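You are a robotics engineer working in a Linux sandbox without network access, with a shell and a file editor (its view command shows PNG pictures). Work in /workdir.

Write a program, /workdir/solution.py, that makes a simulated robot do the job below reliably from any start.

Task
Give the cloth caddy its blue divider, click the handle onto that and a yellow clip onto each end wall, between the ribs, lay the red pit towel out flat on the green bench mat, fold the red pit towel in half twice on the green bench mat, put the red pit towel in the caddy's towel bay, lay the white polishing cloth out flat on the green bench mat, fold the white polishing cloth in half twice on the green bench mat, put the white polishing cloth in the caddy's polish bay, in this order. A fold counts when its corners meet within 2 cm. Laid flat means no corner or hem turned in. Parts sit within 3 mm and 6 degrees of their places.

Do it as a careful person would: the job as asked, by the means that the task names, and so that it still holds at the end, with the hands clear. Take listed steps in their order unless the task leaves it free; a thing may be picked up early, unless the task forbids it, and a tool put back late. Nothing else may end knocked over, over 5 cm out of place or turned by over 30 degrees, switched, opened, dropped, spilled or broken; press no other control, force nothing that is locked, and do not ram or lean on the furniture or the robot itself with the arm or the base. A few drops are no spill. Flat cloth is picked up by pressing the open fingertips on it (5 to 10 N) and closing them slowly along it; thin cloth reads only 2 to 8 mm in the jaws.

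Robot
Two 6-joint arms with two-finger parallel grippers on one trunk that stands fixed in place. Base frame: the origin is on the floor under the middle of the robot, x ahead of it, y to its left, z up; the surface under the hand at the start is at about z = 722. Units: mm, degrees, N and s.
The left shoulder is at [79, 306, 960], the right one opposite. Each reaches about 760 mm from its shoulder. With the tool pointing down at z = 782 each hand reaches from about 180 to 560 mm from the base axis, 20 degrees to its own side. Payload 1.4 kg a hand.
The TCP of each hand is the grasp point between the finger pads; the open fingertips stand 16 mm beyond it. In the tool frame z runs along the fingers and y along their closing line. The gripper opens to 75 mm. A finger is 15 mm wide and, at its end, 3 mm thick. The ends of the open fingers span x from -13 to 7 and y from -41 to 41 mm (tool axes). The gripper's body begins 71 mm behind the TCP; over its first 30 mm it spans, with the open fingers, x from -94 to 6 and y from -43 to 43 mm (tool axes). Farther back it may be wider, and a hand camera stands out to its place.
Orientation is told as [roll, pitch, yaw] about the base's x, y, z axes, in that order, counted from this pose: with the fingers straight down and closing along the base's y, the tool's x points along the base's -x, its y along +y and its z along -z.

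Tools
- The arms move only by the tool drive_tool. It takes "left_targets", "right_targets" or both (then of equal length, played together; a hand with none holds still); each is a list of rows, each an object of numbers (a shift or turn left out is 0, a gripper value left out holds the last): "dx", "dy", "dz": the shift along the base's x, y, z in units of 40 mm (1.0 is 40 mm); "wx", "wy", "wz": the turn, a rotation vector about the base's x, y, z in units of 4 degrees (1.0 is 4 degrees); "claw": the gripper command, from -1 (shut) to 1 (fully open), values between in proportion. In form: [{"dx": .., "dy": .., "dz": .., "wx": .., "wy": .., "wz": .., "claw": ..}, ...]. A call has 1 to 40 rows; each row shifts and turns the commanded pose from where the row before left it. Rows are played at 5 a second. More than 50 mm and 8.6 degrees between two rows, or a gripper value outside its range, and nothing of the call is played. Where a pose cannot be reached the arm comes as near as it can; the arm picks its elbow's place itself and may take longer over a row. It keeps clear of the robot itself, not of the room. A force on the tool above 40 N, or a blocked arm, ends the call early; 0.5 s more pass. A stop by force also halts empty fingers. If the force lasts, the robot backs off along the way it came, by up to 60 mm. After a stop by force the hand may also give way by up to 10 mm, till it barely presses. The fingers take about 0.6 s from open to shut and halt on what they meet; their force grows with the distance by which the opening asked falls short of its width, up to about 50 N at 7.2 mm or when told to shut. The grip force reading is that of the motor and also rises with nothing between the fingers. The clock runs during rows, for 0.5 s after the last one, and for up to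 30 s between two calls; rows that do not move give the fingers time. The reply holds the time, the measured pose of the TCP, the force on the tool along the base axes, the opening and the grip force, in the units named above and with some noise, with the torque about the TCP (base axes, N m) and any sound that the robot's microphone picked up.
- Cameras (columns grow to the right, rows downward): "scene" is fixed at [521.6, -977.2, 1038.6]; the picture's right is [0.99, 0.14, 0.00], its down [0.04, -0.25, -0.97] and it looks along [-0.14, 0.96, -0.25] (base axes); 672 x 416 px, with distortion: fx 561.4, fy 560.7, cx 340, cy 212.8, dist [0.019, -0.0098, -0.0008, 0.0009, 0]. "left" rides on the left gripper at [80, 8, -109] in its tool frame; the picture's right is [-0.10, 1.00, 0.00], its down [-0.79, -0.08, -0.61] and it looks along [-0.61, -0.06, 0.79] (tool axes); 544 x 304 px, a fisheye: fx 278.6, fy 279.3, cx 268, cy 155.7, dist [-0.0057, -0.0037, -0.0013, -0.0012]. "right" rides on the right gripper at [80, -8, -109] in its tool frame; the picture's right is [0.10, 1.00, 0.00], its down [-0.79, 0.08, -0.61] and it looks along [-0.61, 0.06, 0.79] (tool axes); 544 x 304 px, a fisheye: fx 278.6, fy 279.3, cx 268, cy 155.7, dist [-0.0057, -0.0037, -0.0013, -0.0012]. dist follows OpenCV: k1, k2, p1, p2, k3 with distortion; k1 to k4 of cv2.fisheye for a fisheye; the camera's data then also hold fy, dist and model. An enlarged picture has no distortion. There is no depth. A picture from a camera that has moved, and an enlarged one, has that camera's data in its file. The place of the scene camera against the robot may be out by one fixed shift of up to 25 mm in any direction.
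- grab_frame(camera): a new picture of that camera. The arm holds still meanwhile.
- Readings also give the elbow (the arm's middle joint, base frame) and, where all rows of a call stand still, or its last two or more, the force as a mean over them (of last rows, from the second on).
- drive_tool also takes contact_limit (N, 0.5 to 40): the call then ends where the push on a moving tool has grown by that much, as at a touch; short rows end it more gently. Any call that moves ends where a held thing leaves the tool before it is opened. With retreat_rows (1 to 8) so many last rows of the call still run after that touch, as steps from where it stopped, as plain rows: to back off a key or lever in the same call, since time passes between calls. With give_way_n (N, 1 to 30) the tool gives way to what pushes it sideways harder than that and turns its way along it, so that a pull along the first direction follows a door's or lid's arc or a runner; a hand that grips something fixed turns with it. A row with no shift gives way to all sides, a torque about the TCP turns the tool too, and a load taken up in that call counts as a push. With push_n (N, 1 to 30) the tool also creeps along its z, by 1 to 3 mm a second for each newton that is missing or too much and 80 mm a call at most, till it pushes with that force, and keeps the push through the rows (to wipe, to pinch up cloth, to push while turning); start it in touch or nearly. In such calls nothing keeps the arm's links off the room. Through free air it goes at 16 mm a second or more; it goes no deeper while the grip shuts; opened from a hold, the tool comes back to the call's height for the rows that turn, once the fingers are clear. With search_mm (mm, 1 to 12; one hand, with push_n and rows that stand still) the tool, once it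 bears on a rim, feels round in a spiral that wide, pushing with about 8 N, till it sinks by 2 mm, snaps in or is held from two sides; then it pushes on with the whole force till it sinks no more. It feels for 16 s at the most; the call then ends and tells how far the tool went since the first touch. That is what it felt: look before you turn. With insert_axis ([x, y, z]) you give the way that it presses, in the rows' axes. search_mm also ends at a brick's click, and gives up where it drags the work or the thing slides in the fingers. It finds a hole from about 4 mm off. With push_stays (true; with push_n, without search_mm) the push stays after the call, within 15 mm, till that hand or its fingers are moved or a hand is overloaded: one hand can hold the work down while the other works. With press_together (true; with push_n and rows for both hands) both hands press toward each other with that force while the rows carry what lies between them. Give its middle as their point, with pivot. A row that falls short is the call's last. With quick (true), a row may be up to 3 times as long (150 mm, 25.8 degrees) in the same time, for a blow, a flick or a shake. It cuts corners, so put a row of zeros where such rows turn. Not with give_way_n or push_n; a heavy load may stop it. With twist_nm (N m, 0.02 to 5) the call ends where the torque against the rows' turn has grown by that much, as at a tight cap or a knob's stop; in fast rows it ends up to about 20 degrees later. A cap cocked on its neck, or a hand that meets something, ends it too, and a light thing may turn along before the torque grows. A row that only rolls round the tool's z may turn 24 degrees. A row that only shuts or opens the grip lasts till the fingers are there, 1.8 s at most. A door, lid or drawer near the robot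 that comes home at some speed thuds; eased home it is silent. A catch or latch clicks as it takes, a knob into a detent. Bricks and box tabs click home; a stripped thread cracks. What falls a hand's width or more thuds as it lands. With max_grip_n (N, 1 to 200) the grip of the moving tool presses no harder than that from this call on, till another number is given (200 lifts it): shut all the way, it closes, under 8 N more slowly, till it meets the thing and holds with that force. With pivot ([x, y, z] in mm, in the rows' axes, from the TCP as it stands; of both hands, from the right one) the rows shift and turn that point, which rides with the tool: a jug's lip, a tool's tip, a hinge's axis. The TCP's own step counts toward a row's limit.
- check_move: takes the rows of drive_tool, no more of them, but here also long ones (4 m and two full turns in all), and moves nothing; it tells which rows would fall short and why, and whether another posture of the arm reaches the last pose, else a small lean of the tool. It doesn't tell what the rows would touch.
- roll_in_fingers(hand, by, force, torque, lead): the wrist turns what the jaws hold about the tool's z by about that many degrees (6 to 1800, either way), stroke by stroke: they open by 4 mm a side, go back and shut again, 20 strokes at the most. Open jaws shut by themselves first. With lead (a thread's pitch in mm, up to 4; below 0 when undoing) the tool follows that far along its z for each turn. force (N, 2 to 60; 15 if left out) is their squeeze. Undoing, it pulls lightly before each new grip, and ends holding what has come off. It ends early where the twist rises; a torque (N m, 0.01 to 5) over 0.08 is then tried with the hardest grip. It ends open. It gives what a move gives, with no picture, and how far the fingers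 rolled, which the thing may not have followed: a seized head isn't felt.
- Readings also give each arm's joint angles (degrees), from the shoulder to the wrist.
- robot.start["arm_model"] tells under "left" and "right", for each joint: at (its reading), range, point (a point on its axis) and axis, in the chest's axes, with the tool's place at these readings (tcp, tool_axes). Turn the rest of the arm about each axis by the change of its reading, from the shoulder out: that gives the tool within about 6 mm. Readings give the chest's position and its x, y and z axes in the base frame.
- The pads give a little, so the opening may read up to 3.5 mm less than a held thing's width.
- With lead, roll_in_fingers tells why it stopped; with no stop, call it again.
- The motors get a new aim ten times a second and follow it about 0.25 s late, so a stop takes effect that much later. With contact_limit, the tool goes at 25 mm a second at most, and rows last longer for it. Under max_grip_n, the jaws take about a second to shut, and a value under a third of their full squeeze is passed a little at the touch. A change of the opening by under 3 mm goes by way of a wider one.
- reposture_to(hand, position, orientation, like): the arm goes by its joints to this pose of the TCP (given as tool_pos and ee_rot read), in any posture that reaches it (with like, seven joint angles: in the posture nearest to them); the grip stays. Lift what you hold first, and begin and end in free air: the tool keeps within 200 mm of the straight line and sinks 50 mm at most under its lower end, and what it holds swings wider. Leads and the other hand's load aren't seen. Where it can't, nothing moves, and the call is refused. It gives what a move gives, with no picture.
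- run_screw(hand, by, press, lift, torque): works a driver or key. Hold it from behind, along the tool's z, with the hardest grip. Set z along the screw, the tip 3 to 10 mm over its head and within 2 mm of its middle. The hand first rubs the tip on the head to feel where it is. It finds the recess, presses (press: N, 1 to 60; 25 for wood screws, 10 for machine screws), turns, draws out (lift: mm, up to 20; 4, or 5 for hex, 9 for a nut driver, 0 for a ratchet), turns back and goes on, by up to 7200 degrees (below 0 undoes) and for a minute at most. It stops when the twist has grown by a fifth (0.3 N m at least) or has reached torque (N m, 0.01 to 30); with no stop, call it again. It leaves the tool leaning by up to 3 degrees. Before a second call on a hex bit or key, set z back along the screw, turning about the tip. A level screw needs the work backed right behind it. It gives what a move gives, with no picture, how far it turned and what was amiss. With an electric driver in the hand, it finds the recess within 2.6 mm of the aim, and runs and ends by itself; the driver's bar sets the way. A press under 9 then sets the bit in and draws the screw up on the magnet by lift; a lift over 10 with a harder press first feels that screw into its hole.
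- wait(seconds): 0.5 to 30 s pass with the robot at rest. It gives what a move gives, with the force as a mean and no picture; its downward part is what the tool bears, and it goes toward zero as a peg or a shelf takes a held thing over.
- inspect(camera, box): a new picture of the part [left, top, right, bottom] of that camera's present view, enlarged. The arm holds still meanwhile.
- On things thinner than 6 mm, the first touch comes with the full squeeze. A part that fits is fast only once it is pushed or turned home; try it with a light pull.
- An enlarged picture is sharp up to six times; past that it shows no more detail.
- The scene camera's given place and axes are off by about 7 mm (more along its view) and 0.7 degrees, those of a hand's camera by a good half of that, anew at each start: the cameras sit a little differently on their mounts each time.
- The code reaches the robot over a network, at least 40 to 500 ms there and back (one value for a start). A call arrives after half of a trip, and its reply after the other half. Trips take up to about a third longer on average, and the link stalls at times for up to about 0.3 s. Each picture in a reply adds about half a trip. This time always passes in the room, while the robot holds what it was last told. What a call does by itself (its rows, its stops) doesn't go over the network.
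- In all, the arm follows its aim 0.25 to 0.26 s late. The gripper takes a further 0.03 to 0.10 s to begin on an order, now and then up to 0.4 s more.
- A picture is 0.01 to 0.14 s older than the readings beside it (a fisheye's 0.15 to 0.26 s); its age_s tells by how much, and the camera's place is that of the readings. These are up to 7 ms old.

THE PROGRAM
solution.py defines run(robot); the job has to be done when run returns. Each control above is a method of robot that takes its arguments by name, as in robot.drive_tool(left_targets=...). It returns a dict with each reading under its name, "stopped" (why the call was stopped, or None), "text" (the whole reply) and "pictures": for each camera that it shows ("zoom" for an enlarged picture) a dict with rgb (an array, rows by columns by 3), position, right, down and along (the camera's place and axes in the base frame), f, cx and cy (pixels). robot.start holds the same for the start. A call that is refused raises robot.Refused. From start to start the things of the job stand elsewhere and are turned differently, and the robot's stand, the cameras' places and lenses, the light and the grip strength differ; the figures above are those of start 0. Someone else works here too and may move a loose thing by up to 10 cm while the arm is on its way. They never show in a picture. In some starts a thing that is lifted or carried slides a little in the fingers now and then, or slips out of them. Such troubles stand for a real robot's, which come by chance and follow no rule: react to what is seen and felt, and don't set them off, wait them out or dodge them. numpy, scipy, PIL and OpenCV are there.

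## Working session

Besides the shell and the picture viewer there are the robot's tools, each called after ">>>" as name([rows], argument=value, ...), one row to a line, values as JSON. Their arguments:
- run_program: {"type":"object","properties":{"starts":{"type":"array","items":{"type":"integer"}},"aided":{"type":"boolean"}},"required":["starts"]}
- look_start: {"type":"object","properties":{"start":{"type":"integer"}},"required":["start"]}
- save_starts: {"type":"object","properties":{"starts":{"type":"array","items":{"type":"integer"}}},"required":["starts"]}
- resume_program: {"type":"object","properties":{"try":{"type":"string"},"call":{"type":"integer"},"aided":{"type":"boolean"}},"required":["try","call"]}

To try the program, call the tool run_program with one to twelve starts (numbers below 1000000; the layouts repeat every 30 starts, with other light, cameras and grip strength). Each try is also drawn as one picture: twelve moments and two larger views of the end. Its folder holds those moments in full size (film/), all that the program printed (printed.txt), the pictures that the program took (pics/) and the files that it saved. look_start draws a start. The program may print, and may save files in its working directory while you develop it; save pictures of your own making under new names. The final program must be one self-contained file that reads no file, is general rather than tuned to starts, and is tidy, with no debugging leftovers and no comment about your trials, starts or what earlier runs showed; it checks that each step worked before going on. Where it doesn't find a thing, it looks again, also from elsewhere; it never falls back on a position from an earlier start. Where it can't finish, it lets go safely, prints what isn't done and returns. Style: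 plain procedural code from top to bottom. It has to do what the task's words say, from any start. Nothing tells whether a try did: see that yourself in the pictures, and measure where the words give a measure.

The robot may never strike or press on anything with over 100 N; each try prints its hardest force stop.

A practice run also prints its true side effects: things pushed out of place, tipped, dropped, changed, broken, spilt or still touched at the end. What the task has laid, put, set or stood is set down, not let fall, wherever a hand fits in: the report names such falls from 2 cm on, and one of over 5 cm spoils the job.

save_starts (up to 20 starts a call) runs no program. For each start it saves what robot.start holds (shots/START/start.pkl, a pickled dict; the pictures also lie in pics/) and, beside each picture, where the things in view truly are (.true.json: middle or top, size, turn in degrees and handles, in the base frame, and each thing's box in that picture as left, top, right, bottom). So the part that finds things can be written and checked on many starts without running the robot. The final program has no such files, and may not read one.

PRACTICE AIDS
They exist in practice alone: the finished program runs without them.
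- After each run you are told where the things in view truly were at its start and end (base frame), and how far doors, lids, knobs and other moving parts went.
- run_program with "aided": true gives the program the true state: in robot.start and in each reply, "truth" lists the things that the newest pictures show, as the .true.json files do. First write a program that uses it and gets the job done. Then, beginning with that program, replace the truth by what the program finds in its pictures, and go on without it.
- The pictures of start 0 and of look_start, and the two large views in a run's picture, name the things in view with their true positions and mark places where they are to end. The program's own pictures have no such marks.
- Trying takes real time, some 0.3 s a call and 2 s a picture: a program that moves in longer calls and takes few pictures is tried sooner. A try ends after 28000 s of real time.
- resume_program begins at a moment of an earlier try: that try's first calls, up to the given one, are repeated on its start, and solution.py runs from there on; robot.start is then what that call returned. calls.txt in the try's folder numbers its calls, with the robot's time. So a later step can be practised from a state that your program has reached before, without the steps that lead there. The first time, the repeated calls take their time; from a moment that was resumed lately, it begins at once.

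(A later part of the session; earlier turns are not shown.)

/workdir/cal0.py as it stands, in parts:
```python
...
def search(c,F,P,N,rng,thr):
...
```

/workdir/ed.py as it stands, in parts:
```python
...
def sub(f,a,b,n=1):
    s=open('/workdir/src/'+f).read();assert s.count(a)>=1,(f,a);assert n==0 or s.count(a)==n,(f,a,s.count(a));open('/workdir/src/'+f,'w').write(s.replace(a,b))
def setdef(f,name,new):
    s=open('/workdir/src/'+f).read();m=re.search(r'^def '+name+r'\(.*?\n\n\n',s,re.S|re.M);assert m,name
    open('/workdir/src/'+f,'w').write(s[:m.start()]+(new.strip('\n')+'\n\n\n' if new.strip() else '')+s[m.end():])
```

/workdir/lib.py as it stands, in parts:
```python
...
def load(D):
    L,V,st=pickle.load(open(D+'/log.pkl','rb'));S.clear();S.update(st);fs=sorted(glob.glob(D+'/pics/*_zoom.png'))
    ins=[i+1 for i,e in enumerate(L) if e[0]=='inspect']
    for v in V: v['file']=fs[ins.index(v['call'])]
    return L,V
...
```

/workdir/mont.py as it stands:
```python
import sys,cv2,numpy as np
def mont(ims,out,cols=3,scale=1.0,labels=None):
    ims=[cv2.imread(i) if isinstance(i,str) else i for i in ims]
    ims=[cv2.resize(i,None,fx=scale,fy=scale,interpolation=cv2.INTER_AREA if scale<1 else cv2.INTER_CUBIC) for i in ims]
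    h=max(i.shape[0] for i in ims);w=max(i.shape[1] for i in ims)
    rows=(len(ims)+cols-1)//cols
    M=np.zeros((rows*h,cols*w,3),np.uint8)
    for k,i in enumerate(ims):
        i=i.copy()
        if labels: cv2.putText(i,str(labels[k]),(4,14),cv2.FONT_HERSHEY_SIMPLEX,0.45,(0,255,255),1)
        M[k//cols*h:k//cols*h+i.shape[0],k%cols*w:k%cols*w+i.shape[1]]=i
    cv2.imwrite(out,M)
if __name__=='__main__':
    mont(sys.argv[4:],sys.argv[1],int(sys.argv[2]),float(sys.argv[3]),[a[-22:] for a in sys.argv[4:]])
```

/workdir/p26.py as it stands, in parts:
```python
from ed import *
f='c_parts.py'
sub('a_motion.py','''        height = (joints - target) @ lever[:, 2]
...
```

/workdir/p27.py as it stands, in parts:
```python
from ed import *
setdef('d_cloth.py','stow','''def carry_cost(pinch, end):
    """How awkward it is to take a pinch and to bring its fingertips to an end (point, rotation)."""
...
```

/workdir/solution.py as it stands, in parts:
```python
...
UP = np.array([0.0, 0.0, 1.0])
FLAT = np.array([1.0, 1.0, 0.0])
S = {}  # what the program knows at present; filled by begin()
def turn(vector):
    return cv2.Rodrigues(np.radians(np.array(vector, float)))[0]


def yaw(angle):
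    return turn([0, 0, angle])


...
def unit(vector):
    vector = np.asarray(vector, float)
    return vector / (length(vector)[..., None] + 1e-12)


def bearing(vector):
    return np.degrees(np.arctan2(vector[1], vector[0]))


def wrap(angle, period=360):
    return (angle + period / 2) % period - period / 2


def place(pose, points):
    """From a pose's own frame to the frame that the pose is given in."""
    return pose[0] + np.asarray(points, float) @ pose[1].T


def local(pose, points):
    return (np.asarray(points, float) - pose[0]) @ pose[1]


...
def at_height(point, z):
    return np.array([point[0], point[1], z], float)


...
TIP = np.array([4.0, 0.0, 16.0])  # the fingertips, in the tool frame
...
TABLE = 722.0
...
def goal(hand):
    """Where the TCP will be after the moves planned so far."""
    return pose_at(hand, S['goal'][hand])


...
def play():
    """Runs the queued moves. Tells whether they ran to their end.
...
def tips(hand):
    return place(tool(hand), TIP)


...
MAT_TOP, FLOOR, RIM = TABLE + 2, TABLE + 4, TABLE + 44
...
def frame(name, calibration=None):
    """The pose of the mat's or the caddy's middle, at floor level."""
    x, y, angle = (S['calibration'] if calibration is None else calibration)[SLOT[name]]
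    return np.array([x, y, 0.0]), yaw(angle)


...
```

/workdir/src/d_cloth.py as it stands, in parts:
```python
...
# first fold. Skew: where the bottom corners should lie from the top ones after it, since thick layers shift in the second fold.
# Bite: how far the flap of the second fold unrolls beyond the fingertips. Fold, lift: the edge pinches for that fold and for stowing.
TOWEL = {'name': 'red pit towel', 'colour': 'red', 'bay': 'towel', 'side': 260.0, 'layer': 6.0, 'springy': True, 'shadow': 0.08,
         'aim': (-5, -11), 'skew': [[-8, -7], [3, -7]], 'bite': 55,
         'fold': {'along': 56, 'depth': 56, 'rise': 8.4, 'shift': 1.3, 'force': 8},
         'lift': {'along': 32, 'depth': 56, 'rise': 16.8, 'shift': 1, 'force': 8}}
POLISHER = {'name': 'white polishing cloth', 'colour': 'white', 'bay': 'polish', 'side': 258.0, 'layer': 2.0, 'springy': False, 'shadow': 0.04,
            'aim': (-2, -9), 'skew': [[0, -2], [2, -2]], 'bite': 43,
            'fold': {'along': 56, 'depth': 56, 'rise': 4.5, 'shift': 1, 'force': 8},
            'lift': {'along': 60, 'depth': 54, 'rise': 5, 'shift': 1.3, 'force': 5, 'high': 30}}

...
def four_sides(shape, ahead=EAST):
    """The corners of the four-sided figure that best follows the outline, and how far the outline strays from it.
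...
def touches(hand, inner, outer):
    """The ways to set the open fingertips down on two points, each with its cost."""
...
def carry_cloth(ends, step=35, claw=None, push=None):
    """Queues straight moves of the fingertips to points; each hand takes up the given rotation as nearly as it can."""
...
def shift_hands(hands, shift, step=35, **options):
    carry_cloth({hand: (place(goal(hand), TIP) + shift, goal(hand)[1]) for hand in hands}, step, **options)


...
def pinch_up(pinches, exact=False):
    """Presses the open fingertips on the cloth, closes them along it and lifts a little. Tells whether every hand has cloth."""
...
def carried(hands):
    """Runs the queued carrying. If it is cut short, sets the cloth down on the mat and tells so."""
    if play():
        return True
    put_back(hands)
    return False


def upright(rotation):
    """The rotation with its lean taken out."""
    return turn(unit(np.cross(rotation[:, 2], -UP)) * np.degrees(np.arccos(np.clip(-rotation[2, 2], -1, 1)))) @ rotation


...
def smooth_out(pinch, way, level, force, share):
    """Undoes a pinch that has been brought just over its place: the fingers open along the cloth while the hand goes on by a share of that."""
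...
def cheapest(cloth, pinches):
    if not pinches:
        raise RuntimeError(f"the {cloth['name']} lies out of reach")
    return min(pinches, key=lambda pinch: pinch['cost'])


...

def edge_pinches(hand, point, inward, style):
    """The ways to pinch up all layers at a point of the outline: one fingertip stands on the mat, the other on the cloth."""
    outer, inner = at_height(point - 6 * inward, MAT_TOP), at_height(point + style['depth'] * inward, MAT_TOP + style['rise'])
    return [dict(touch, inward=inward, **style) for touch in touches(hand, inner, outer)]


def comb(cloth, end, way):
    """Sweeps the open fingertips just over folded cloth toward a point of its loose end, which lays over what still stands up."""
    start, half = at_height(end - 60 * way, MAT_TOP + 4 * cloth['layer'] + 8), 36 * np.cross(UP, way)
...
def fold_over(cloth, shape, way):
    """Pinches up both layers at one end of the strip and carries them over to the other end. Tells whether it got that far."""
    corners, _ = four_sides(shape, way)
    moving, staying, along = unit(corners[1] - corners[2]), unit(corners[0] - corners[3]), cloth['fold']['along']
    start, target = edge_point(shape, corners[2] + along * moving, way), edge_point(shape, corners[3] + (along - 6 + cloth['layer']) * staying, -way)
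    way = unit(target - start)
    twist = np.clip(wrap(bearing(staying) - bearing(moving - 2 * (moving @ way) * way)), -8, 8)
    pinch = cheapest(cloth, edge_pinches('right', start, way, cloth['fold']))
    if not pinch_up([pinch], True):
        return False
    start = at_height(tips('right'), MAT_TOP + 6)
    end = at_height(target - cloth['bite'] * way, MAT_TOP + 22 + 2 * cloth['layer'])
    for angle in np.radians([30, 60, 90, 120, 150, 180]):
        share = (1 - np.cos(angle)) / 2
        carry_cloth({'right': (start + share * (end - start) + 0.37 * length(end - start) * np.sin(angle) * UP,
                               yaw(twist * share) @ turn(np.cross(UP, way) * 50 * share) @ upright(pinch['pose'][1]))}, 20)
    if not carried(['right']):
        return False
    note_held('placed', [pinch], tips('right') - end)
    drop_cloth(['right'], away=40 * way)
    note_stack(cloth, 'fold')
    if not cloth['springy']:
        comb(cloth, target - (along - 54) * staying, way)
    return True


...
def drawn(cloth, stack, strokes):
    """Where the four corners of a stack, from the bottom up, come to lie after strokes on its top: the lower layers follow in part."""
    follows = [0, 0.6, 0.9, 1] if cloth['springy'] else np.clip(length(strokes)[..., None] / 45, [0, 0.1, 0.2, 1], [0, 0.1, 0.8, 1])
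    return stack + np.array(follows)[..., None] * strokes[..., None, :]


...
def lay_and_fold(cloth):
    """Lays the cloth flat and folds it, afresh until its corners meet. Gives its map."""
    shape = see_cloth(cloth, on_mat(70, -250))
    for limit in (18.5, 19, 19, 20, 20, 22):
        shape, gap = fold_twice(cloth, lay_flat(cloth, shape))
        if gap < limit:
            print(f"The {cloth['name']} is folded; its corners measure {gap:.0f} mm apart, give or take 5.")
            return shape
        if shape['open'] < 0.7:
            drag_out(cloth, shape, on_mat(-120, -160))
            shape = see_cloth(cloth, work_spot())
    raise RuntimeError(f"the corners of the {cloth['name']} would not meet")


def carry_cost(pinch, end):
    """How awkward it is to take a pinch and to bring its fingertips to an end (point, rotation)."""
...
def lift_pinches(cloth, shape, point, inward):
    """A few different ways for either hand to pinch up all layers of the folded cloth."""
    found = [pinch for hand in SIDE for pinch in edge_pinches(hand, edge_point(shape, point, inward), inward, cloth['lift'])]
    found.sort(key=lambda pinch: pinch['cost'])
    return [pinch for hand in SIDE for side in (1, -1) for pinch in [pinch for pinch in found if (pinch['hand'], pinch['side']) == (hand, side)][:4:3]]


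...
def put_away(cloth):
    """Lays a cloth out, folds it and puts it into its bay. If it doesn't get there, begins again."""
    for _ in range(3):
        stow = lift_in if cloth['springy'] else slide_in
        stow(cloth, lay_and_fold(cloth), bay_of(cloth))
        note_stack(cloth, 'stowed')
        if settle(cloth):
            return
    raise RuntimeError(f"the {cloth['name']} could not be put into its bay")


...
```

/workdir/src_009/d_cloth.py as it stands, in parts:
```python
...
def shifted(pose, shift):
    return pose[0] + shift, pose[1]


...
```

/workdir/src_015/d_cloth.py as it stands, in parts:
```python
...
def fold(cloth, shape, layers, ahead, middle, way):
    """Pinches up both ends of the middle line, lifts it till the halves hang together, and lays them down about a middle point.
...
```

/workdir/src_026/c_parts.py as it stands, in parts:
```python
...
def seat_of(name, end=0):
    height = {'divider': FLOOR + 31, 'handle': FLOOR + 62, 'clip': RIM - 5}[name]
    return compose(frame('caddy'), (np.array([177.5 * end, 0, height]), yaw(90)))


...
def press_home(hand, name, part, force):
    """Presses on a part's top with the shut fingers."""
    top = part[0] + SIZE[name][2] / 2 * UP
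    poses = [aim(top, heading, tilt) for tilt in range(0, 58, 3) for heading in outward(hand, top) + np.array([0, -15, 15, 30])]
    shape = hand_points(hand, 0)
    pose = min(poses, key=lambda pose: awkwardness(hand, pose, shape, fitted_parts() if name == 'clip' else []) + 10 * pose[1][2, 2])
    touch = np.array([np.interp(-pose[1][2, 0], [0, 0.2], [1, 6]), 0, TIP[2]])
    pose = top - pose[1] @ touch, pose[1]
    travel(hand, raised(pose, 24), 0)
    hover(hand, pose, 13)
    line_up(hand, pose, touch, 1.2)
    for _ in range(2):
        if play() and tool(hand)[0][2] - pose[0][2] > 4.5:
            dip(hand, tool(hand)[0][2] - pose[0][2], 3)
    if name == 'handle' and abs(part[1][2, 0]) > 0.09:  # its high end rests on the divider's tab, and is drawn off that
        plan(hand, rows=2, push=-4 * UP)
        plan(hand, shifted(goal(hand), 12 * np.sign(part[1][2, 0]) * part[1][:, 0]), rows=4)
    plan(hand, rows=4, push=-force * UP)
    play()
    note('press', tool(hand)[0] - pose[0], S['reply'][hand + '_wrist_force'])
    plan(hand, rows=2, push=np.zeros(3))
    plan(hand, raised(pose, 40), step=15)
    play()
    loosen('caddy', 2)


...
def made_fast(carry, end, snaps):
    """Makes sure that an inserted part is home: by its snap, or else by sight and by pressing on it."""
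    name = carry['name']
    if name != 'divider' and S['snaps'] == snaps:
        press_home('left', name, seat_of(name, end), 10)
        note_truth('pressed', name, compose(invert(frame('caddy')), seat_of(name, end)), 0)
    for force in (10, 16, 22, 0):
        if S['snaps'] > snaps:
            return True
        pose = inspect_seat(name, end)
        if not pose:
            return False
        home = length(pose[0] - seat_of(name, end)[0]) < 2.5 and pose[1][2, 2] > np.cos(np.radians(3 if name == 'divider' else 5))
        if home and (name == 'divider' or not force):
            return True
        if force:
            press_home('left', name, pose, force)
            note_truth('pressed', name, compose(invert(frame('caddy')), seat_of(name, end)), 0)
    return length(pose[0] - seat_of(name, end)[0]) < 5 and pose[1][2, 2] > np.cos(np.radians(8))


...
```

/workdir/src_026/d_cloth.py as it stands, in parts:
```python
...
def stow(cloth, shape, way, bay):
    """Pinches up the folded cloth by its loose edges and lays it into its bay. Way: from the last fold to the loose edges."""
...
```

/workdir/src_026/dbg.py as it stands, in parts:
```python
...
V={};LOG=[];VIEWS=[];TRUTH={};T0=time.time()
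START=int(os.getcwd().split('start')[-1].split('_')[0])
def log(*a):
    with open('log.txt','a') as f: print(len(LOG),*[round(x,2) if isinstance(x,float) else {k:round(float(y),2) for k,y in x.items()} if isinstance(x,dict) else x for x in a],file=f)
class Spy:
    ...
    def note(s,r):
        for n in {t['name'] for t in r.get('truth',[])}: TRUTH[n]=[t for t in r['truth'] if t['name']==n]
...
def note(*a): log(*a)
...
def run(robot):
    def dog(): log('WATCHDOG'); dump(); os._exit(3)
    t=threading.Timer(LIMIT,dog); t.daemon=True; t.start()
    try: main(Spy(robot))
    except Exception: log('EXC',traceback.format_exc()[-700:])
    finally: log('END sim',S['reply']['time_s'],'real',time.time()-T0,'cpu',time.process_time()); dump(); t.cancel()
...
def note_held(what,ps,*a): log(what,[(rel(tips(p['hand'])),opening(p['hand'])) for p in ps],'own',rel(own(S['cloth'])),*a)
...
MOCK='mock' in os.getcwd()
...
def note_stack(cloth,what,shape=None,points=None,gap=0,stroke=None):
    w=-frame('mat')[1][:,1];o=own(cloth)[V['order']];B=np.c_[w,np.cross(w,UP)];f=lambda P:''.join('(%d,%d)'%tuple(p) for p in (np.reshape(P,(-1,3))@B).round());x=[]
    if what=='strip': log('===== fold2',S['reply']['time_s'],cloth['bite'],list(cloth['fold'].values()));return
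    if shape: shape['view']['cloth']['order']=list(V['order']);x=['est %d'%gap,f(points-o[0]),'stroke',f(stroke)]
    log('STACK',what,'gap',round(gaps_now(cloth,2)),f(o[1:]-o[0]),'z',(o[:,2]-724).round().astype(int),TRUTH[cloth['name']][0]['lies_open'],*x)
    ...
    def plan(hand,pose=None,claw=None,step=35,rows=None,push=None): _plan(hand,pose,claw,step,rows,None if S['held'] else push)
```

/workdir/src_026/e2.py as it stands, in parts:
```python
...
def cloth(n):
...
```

```bash
cd /workdir && ls runs/027_start198/pics | tail -42 | tr '\n' ' '; sed -n 64,74p runs/027_start198/calls.txt | cut -c1-140; python3 - <<'E'
from lib import *
fs=sorted(glob.glob('runs/027_start198/pics/*.png'))
sel=[f for f in fs if 'scene' in f or 'left' in f]
print(sel[-12:])
L,_=load('runs/027_start198')
for i in range(64,72): print(i,L[i][0],L[i][4][-30:],L[i][2].get('left_opening'),L[i][2].get('left_tool_pos'),L[i][2].get('stopped'))
E
cat build.sh
```

```text
008_zoom.json 008_zoom.png 011_zoom.json 011_zoom.png 014_zoom.json 014_zoom.png 016_zoom.json 016_zoom.png 020_zoom.json 020_zoom.png 023_zoom.json 023_zoom.png 025_zoom.json 025_zoom.png 028_zoom.json 028_zoom.png 031_zoom.json 031_zoom.png 033_zoom.json 033_zoom.png 036_zoom.json 036_zoom.png 038_zoom.json 038_zoom.png 048_zoom.json 048_zoom.png 062_zoom.json 062_zoom.png 070_zoom.json 070_zoom.png 079_zoom.json 079_zoom.png 093_zoom.json 093_zoom.png 095_zoom.json 095_zoom.png 098_zoom.json 098_zoom.png 100_zoom.json 100_zoom.png 102_zoom.json 102_zoom.png 64 143.8 s drive_tool
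65 149.4 s drive_tool
66 151.1 s drive_tool
67 156.4 s drive_tool
68 160.2 s drive_tool
69 165.2 s drive_tool
70 165.3 s inspect
71 168.0 s drive_tool
72 168.1 s inspect
73 170.7 s drive_tool
74 170.7 s inspect
['runs/027_start198/pics/000_left.png', 'runs/027_start198/pics/000_scene.png']
64 drive_tool st_fold>pinch_up>pinch_up>send 6.9 [384.8, -73.4, 748.4] None
65 drive_tool st_fold>pinch_up>pinch_up>send 5.5 [384.5, -72.1, 759.8] None
66 drive_tool ce>first_fold>lay>carried>send 5.5 [448.1, -71.1, 766.1] None
67 drive_tool ice>first_fold>drop_cloth>send 43.7 [471.7, -66.1, 826.5] None
68 drive_tool twice>square_up>see_cloth>send 43.8 [278.7, 332.8, 944.2] None
69 inspect fold_twice>square_up>see_cloth None None None
70 drive_tool twice>square_up>see_cloth>send 43.8 [278.5, 332.9, 944.1] None
71 inspect fold_twice>square_up>see_cloth None None None
#!/bin/bash
# ./build.sh e3  -> experiment ; ./build.sh -> final
cd /workdir/src
if [ -n "$1" ]; then cat [a-d]_*.py y_*.py dbg.py $1.py > ../solution.py; else cat [a-d]_*.py y_*.py z_*.py > ../solution.py; fi
```

View /workdir/runs/027_start198/film.png

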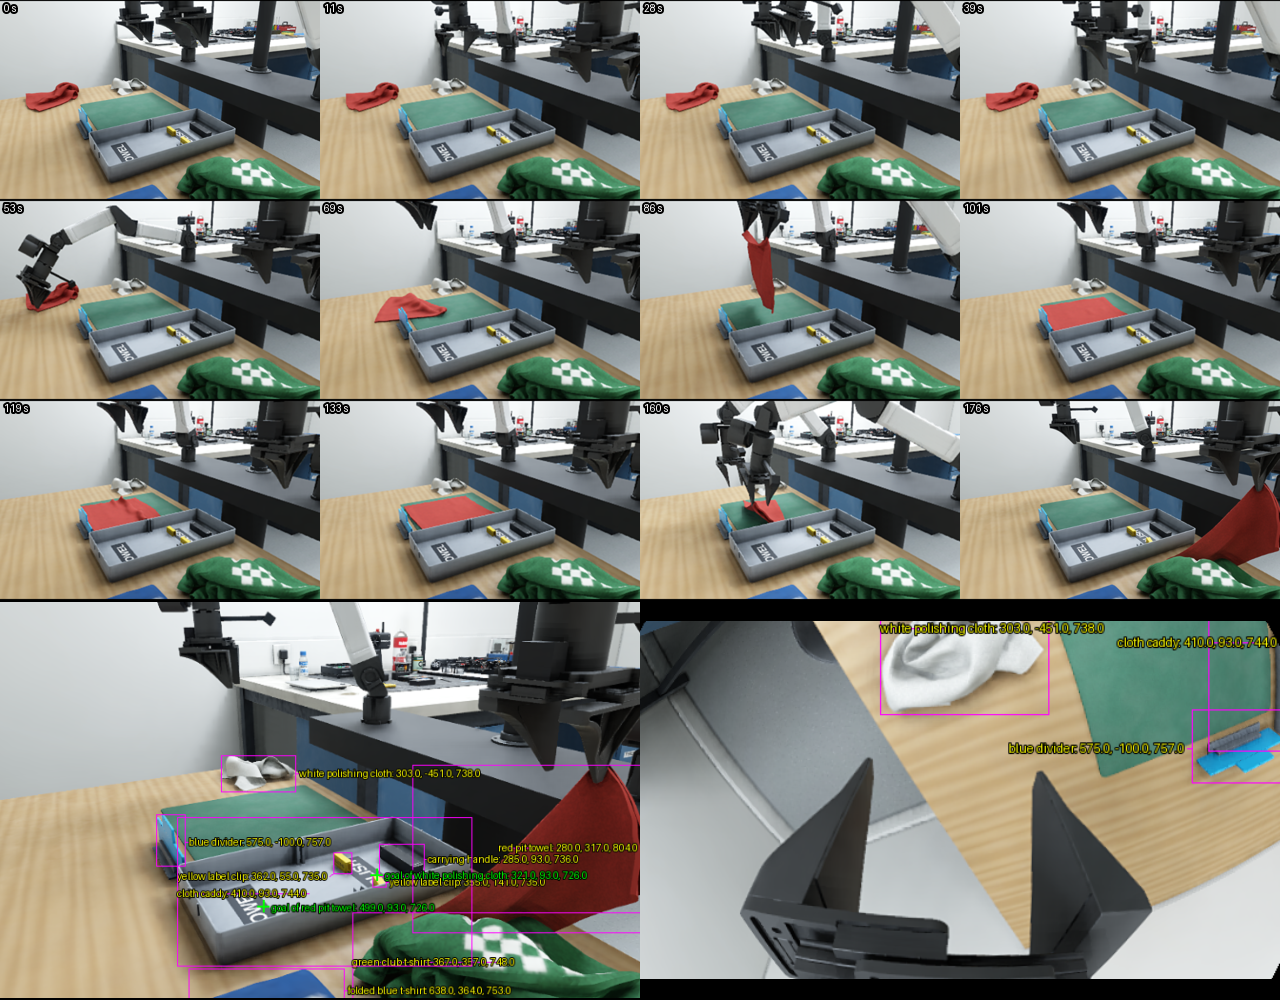

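```bash
cd /workdir && cat > p28.py <<'E'
from ed import *
import re
f='d_cloth.py'
s=open('src/'+f).read()
s=re.sub(r'^def slide_in\(.*?(?=^def )','',s,flags=re.S|re.M);open('src/'+f,'w').write(s)
setdef(f,'lift_in','''def stow(cloth, shape, bay):
    """Pinches up the folded cloth by one side, lifts it clear of the rim and trails it down into its bay.

    Thick cloth is taken by its loose edges. Thin cloth, whose lowest layers a finger would slide over, is taken by its last fold."""
    corners = four_sides(shape, -frame('mat')[1][:, 1])[0][[0, 1, 2, 3] if cloth['springy'] else [1, 0, 3, 2]]
    inward, options = unit(corners[1] + corners[2] - corners[0] - corners[3]), []
    for pinch in lift_pinches(cloth, shape, corners[3] + cloth['lift']['along'] * unit(corners[0] - corners[3]), inward):
        offset = (pinch['inner'] - corners.mean(0)) * FLAT
        offset += (9 + 3.3 * cloth['layer']) * UP - (offset @ inward + cloth['trail']) * inward
        rotation = turn(10 * cloth['springy'] * np.cross(inward, UP)) @ upright(pinch['pose'][1])
        for quarter in (0, 90, -90, 180):
            swing = yaw(quarter + wrap(bearing(frame('caddy')[1][:, 0]) - bearing(inward), 90))
            end = bay + swing @ offset, swing @ rotation
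            options.append(dict(pinch, cost=carry_cost(pinch, end) + abs(quarter) / 30, end=end, onward=-swing @ inward))
    pinch = cheapest(cloth, options)
    if not pinch_up([pinch]):
        return
    hand, onward, (point, rotation) = pinch['hand'], pinch['onward'], pinch['end']
    drop = ((corners - tips(hand)) @ inward).max() + 6
    note('stow', pinch['cost'], hand, onward, drop)
    shift_hands([hand], 0.8 * drop * UP + 0.3 * drop * inward, 20)
    shift_hands([hand], (TABLE + drop + 104 - place(goal(hand), TIP)[2]) * UP)
    carry_cloth({hand: (at_height(point - (cloth['trail'] + 40) * onward, TABLE + drop + 104), rotation)}, 28)
    if not carried([hand]):
        return
    note_held('hanging', [pinch])
    for ahead, height in ((-40, drop + 30), (-74, drop + 10), (-30, drop - 16), (cloth['trail'] - 12, 36), (cloth['trail'], 0)):
        carry_cloth({hand: (at_height(point + (ahead - cloth['trail']) * onward, max(FLOOR + height, point[2])), rotation)}, 14)
    play()
    smooth_out(dict(pinch, gap=62 if cloth['springy'] else 28), onward, FLOOR + 6 + 2 * cloth['layer'], 0, 0.1)
''')
sub(f,"stow = lift_in if cloth['springy'] else slide_in\n        ","")
sub(f,"'lift': {'along': 60, 'depth': 54, 'rise': 5, 'shift': 1.3, 'force': 5, 'high': 30}","'lift': {'along': 54, 'depth': 56, 'rise': 7, 'shift': 1.3, 'force': 6}")
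sub(f,"'lift': {'along': 32, 'depth': 56, 'rise': 16.8, 'shift': 1, 'force': 8}","'lift': {'along': 44, 'depth': 54, 'rise': 25, 'shift': 1, 'force': 7}")
sub(f,"'rise': 8.4, 'shift': 1.3, 'force': 8","'rise': 9, 'shift': 1.7, 'force': 8")
sub(f,"'bite': 55,","'bite': 51, 'trail': 30,")
sub(f,"'bite': 43,","'bite': 40, 'trail': 46,")
sub(f,"# Bite: how far the flap of the second fold unrolls beyond the fingertips. Fold, lift: the edge pinches for that fold and for stowing.","# Bite: how far the flap of the second fold unrolls beyond the fingertips. Trail: how far beyond the bay's middle they let go.\n# Fold, lift: the edge pinches for the second fold and for stowing.")
setdef(f,'edge_pinches','''def edge_pinches(hand, point, inward, style):
    """The ways to pinch up all layers at a point of the outline: one fingertip stands on the mat, the other on the cloth."""
    found = []
    for share in (1, 0.6):
        outer, inner = at_height(point - 6 * inward, MAT_TOP), at_height(point + style['depth'] * inward, MAT_TOP + share * style['rise'])
        found = found or [dict(touch, inward=inward, **style) for touch in touches(hand, inner, outer)]
    return found
''')
sub(f,"""    pinch = cheapest(cloth, edge_pinches('right', start, way, cloth['fold']))
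    if not pinch_up([pinch], True):""","""    pinch = min(edge_pinches('right', start, way, cloth['fold']), key=lambda pinch: pinch['cost'], default=None)
    if not pinch or not pinch_up([pinch], True):""")
sub(f,"follows = [0, 0.6, 0.9, 1]","follows = [0, 0.75, 0.93, 1]")
sub(f,"for limit in (18.5, 19, 19, 20, 20, 22):","for limit in (19, 19.5, 20, 20, 21, 22, 24):")
g='c_parts.py'
sub(g,"""    plan(hand, rows=4, push=-force * UP)
    play()
    note('press'""","""    aside = local(frame('caddy'), part[0])[1]
    if name == 'clip' and abs(aside) > 1.8:  # it sits against a rib, and is drawn toward the middle
        plan(hand, rows=2, push=-7 * UP)
        plan(hand, shifted(goal(hand), -16 * np.sign(aside) * frame('caddy')[1][:, 1]), rows=5)
    plan(hand, rows=4, push=-force * UP)
    play()
    note('press'""")
sub(g,"seat_of(name, end)[0]) < 5 and","seat_of(name, end)[0]) < 4 and")
E
python3 p28.py
cat > final.py <<'E'
import glob,re,sys
s=''.join(open(f).read() for p in('[a-d]','y','z') for f in sorted(glob.glob(f'src/{p}_*.py')))
s=re.sub(r'^ *note\w*\(.*\)\n','',s,flags=re.M)
assert not re.search(r'\bnote\w*\(',s)
compile(s,'s','exec');open('solution.py','w').write(s)
E
cat > build.sh <<'E'
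#!/bin/bash
cd /workdir/src
if [ -n "$1" ]; then (cat [a-d]_*.py y_*.py; sed 's/^def run(/def whole_job(/' z_run.py; cat dbg.py $1.py) > ../solution.py; else cd ..; python3 final.py; fi
E
cat > src/e18.py <<'E'
LIMIT=3900
class Late(Exception): pass
def late(t):
    if time.time()-T0>t or MOCK and S['reply']['time_s']>900: raise Late()
def draw(n,shape):
    late(3450);log('--- op',n,S['reply']['time_s'])
_mount,_put_away=mount,put_away
def mount(h,n,e=0): log('=====',n,e,S['reply']['time_s']);_mount(h,n,e)
def put_away(cloth):
    if START%2: cloth=POLISHER if cloth is TOWEL else TOWEL
    log('===== begin',cloth['colour'],S['reply']['time_s']);_put_away(cloth);note_stack(cloth,'settled');log('===== done',S['reply']['time_s'])
_fold_twice=fold_twice
def fold_twice(cloth,shape):
    late(3550);shape,gap=_fold_twice(cloth,shape);V[cloth['colour']]=n=V.get(cloth['colour'],0)+1;log('GAP',float(gap))
    return shape,(0 if MOCK or gap<(23 if n==1 else 32) or gap<45 and time.time()-T0>2900 else gap)
def main(robot):
    V.update(draw=draw)
    try: whole_job(robot)
    except Late: log('LATE')
E
./build.sh && python3 -m pyflakes solution.py 2>&1 | head; ./build.sh e18 && ./mk.sh 10 17 24 25 1 28 2>&1 | tail -8; for s in 10 17 24 25 1 28; do grep -E "^[0-9]* stow |EXC|END|Error" /tmp/mock_start$s/log.txt | cut -c1-160 | tail -5; done
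```

```text
python3.13: No module named pyflakes
  File "/workdir/solution.py", line 1025, in find_parts
    raise RuntimeError(f'no loose {name} was found standing upright')
RuntimeError: no loose clip was found standing upright
Stopped: no loose clip was found standing upright. Not done: fit the far clip, lay out, fold and stow the red pit towel, lay out, fold and stow the white polishing cloth.
28 calls 269 sim s 477 lowest 686 cpu 24.0 [] {('beam', 'whole_job>mount>mount>insert>lower'): (4, 149, 3), ('beam', 'whole_job>mount>mount>made_fast>press_home'): (-9, 181, 3), ('beam', 'whole_job>mount>mount>made_fast>inspect_seat>look>look'): (-3, 159, 1)}
  File "/workdir/solution.py", line 1025, in find_parts
    raise RuntimeError(f'no loose {name} was found standing upright')
RuntimeError: no loose clip was found standing upright
260 stow 7.91 right [ 0.0 -1.0  0.0] 105.62
330 stow 7.7 right [-0.0  1.0  0.0] 108.04
338 END sim 714.0 real 33.32 cpu 32.92
254 stow 4.51 left [0.0 1.0 0.0] 106.11
324 stow 13.84 right [-0.0 -1.0  0.0] 105.25
332 END sim 703.8 real 32.57 cpu 32.16
    raise RuntimeError(f'no loose {name} was found standing upright')
RuntimeError: no loose clip was found standing upright
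281 END sim 502.8 real 20.88 cpu 53.31
    raise RuntimeError(f'no loose {name} was found standing upright')
RuntimeError: no loose clip was found standing upright
297 END sim 528.2 real 18.85 cpu 50.51
    raise RuntimeError(f'no loose {name} was found standing upright')
RuntimeError: no loose clip was found standing upright
261 END sim 468.2 real 11.03 cpu 64.33
    raise RuntimeError(f'no loose {name} was found standing upright')
RuntimeError: no loose clip was found standing upright
269 END sim 476.6 real 23.88 cpu 73.88
```

```bash
cd /workdir; cat e18.py; wc -l solution.py; tail -5 solution.py
```

```text
2724 solution.py
    return shape,(0 if MOCK or gap<(23 if n==1 else 32) or gap<45 and time.time()-T0>2900 else gap)
def main(robot):
    V.update(draw=draw)
    try: whole_job(robot)
    except Late: log('LATE')cat: e18.py: No such file or directory
```

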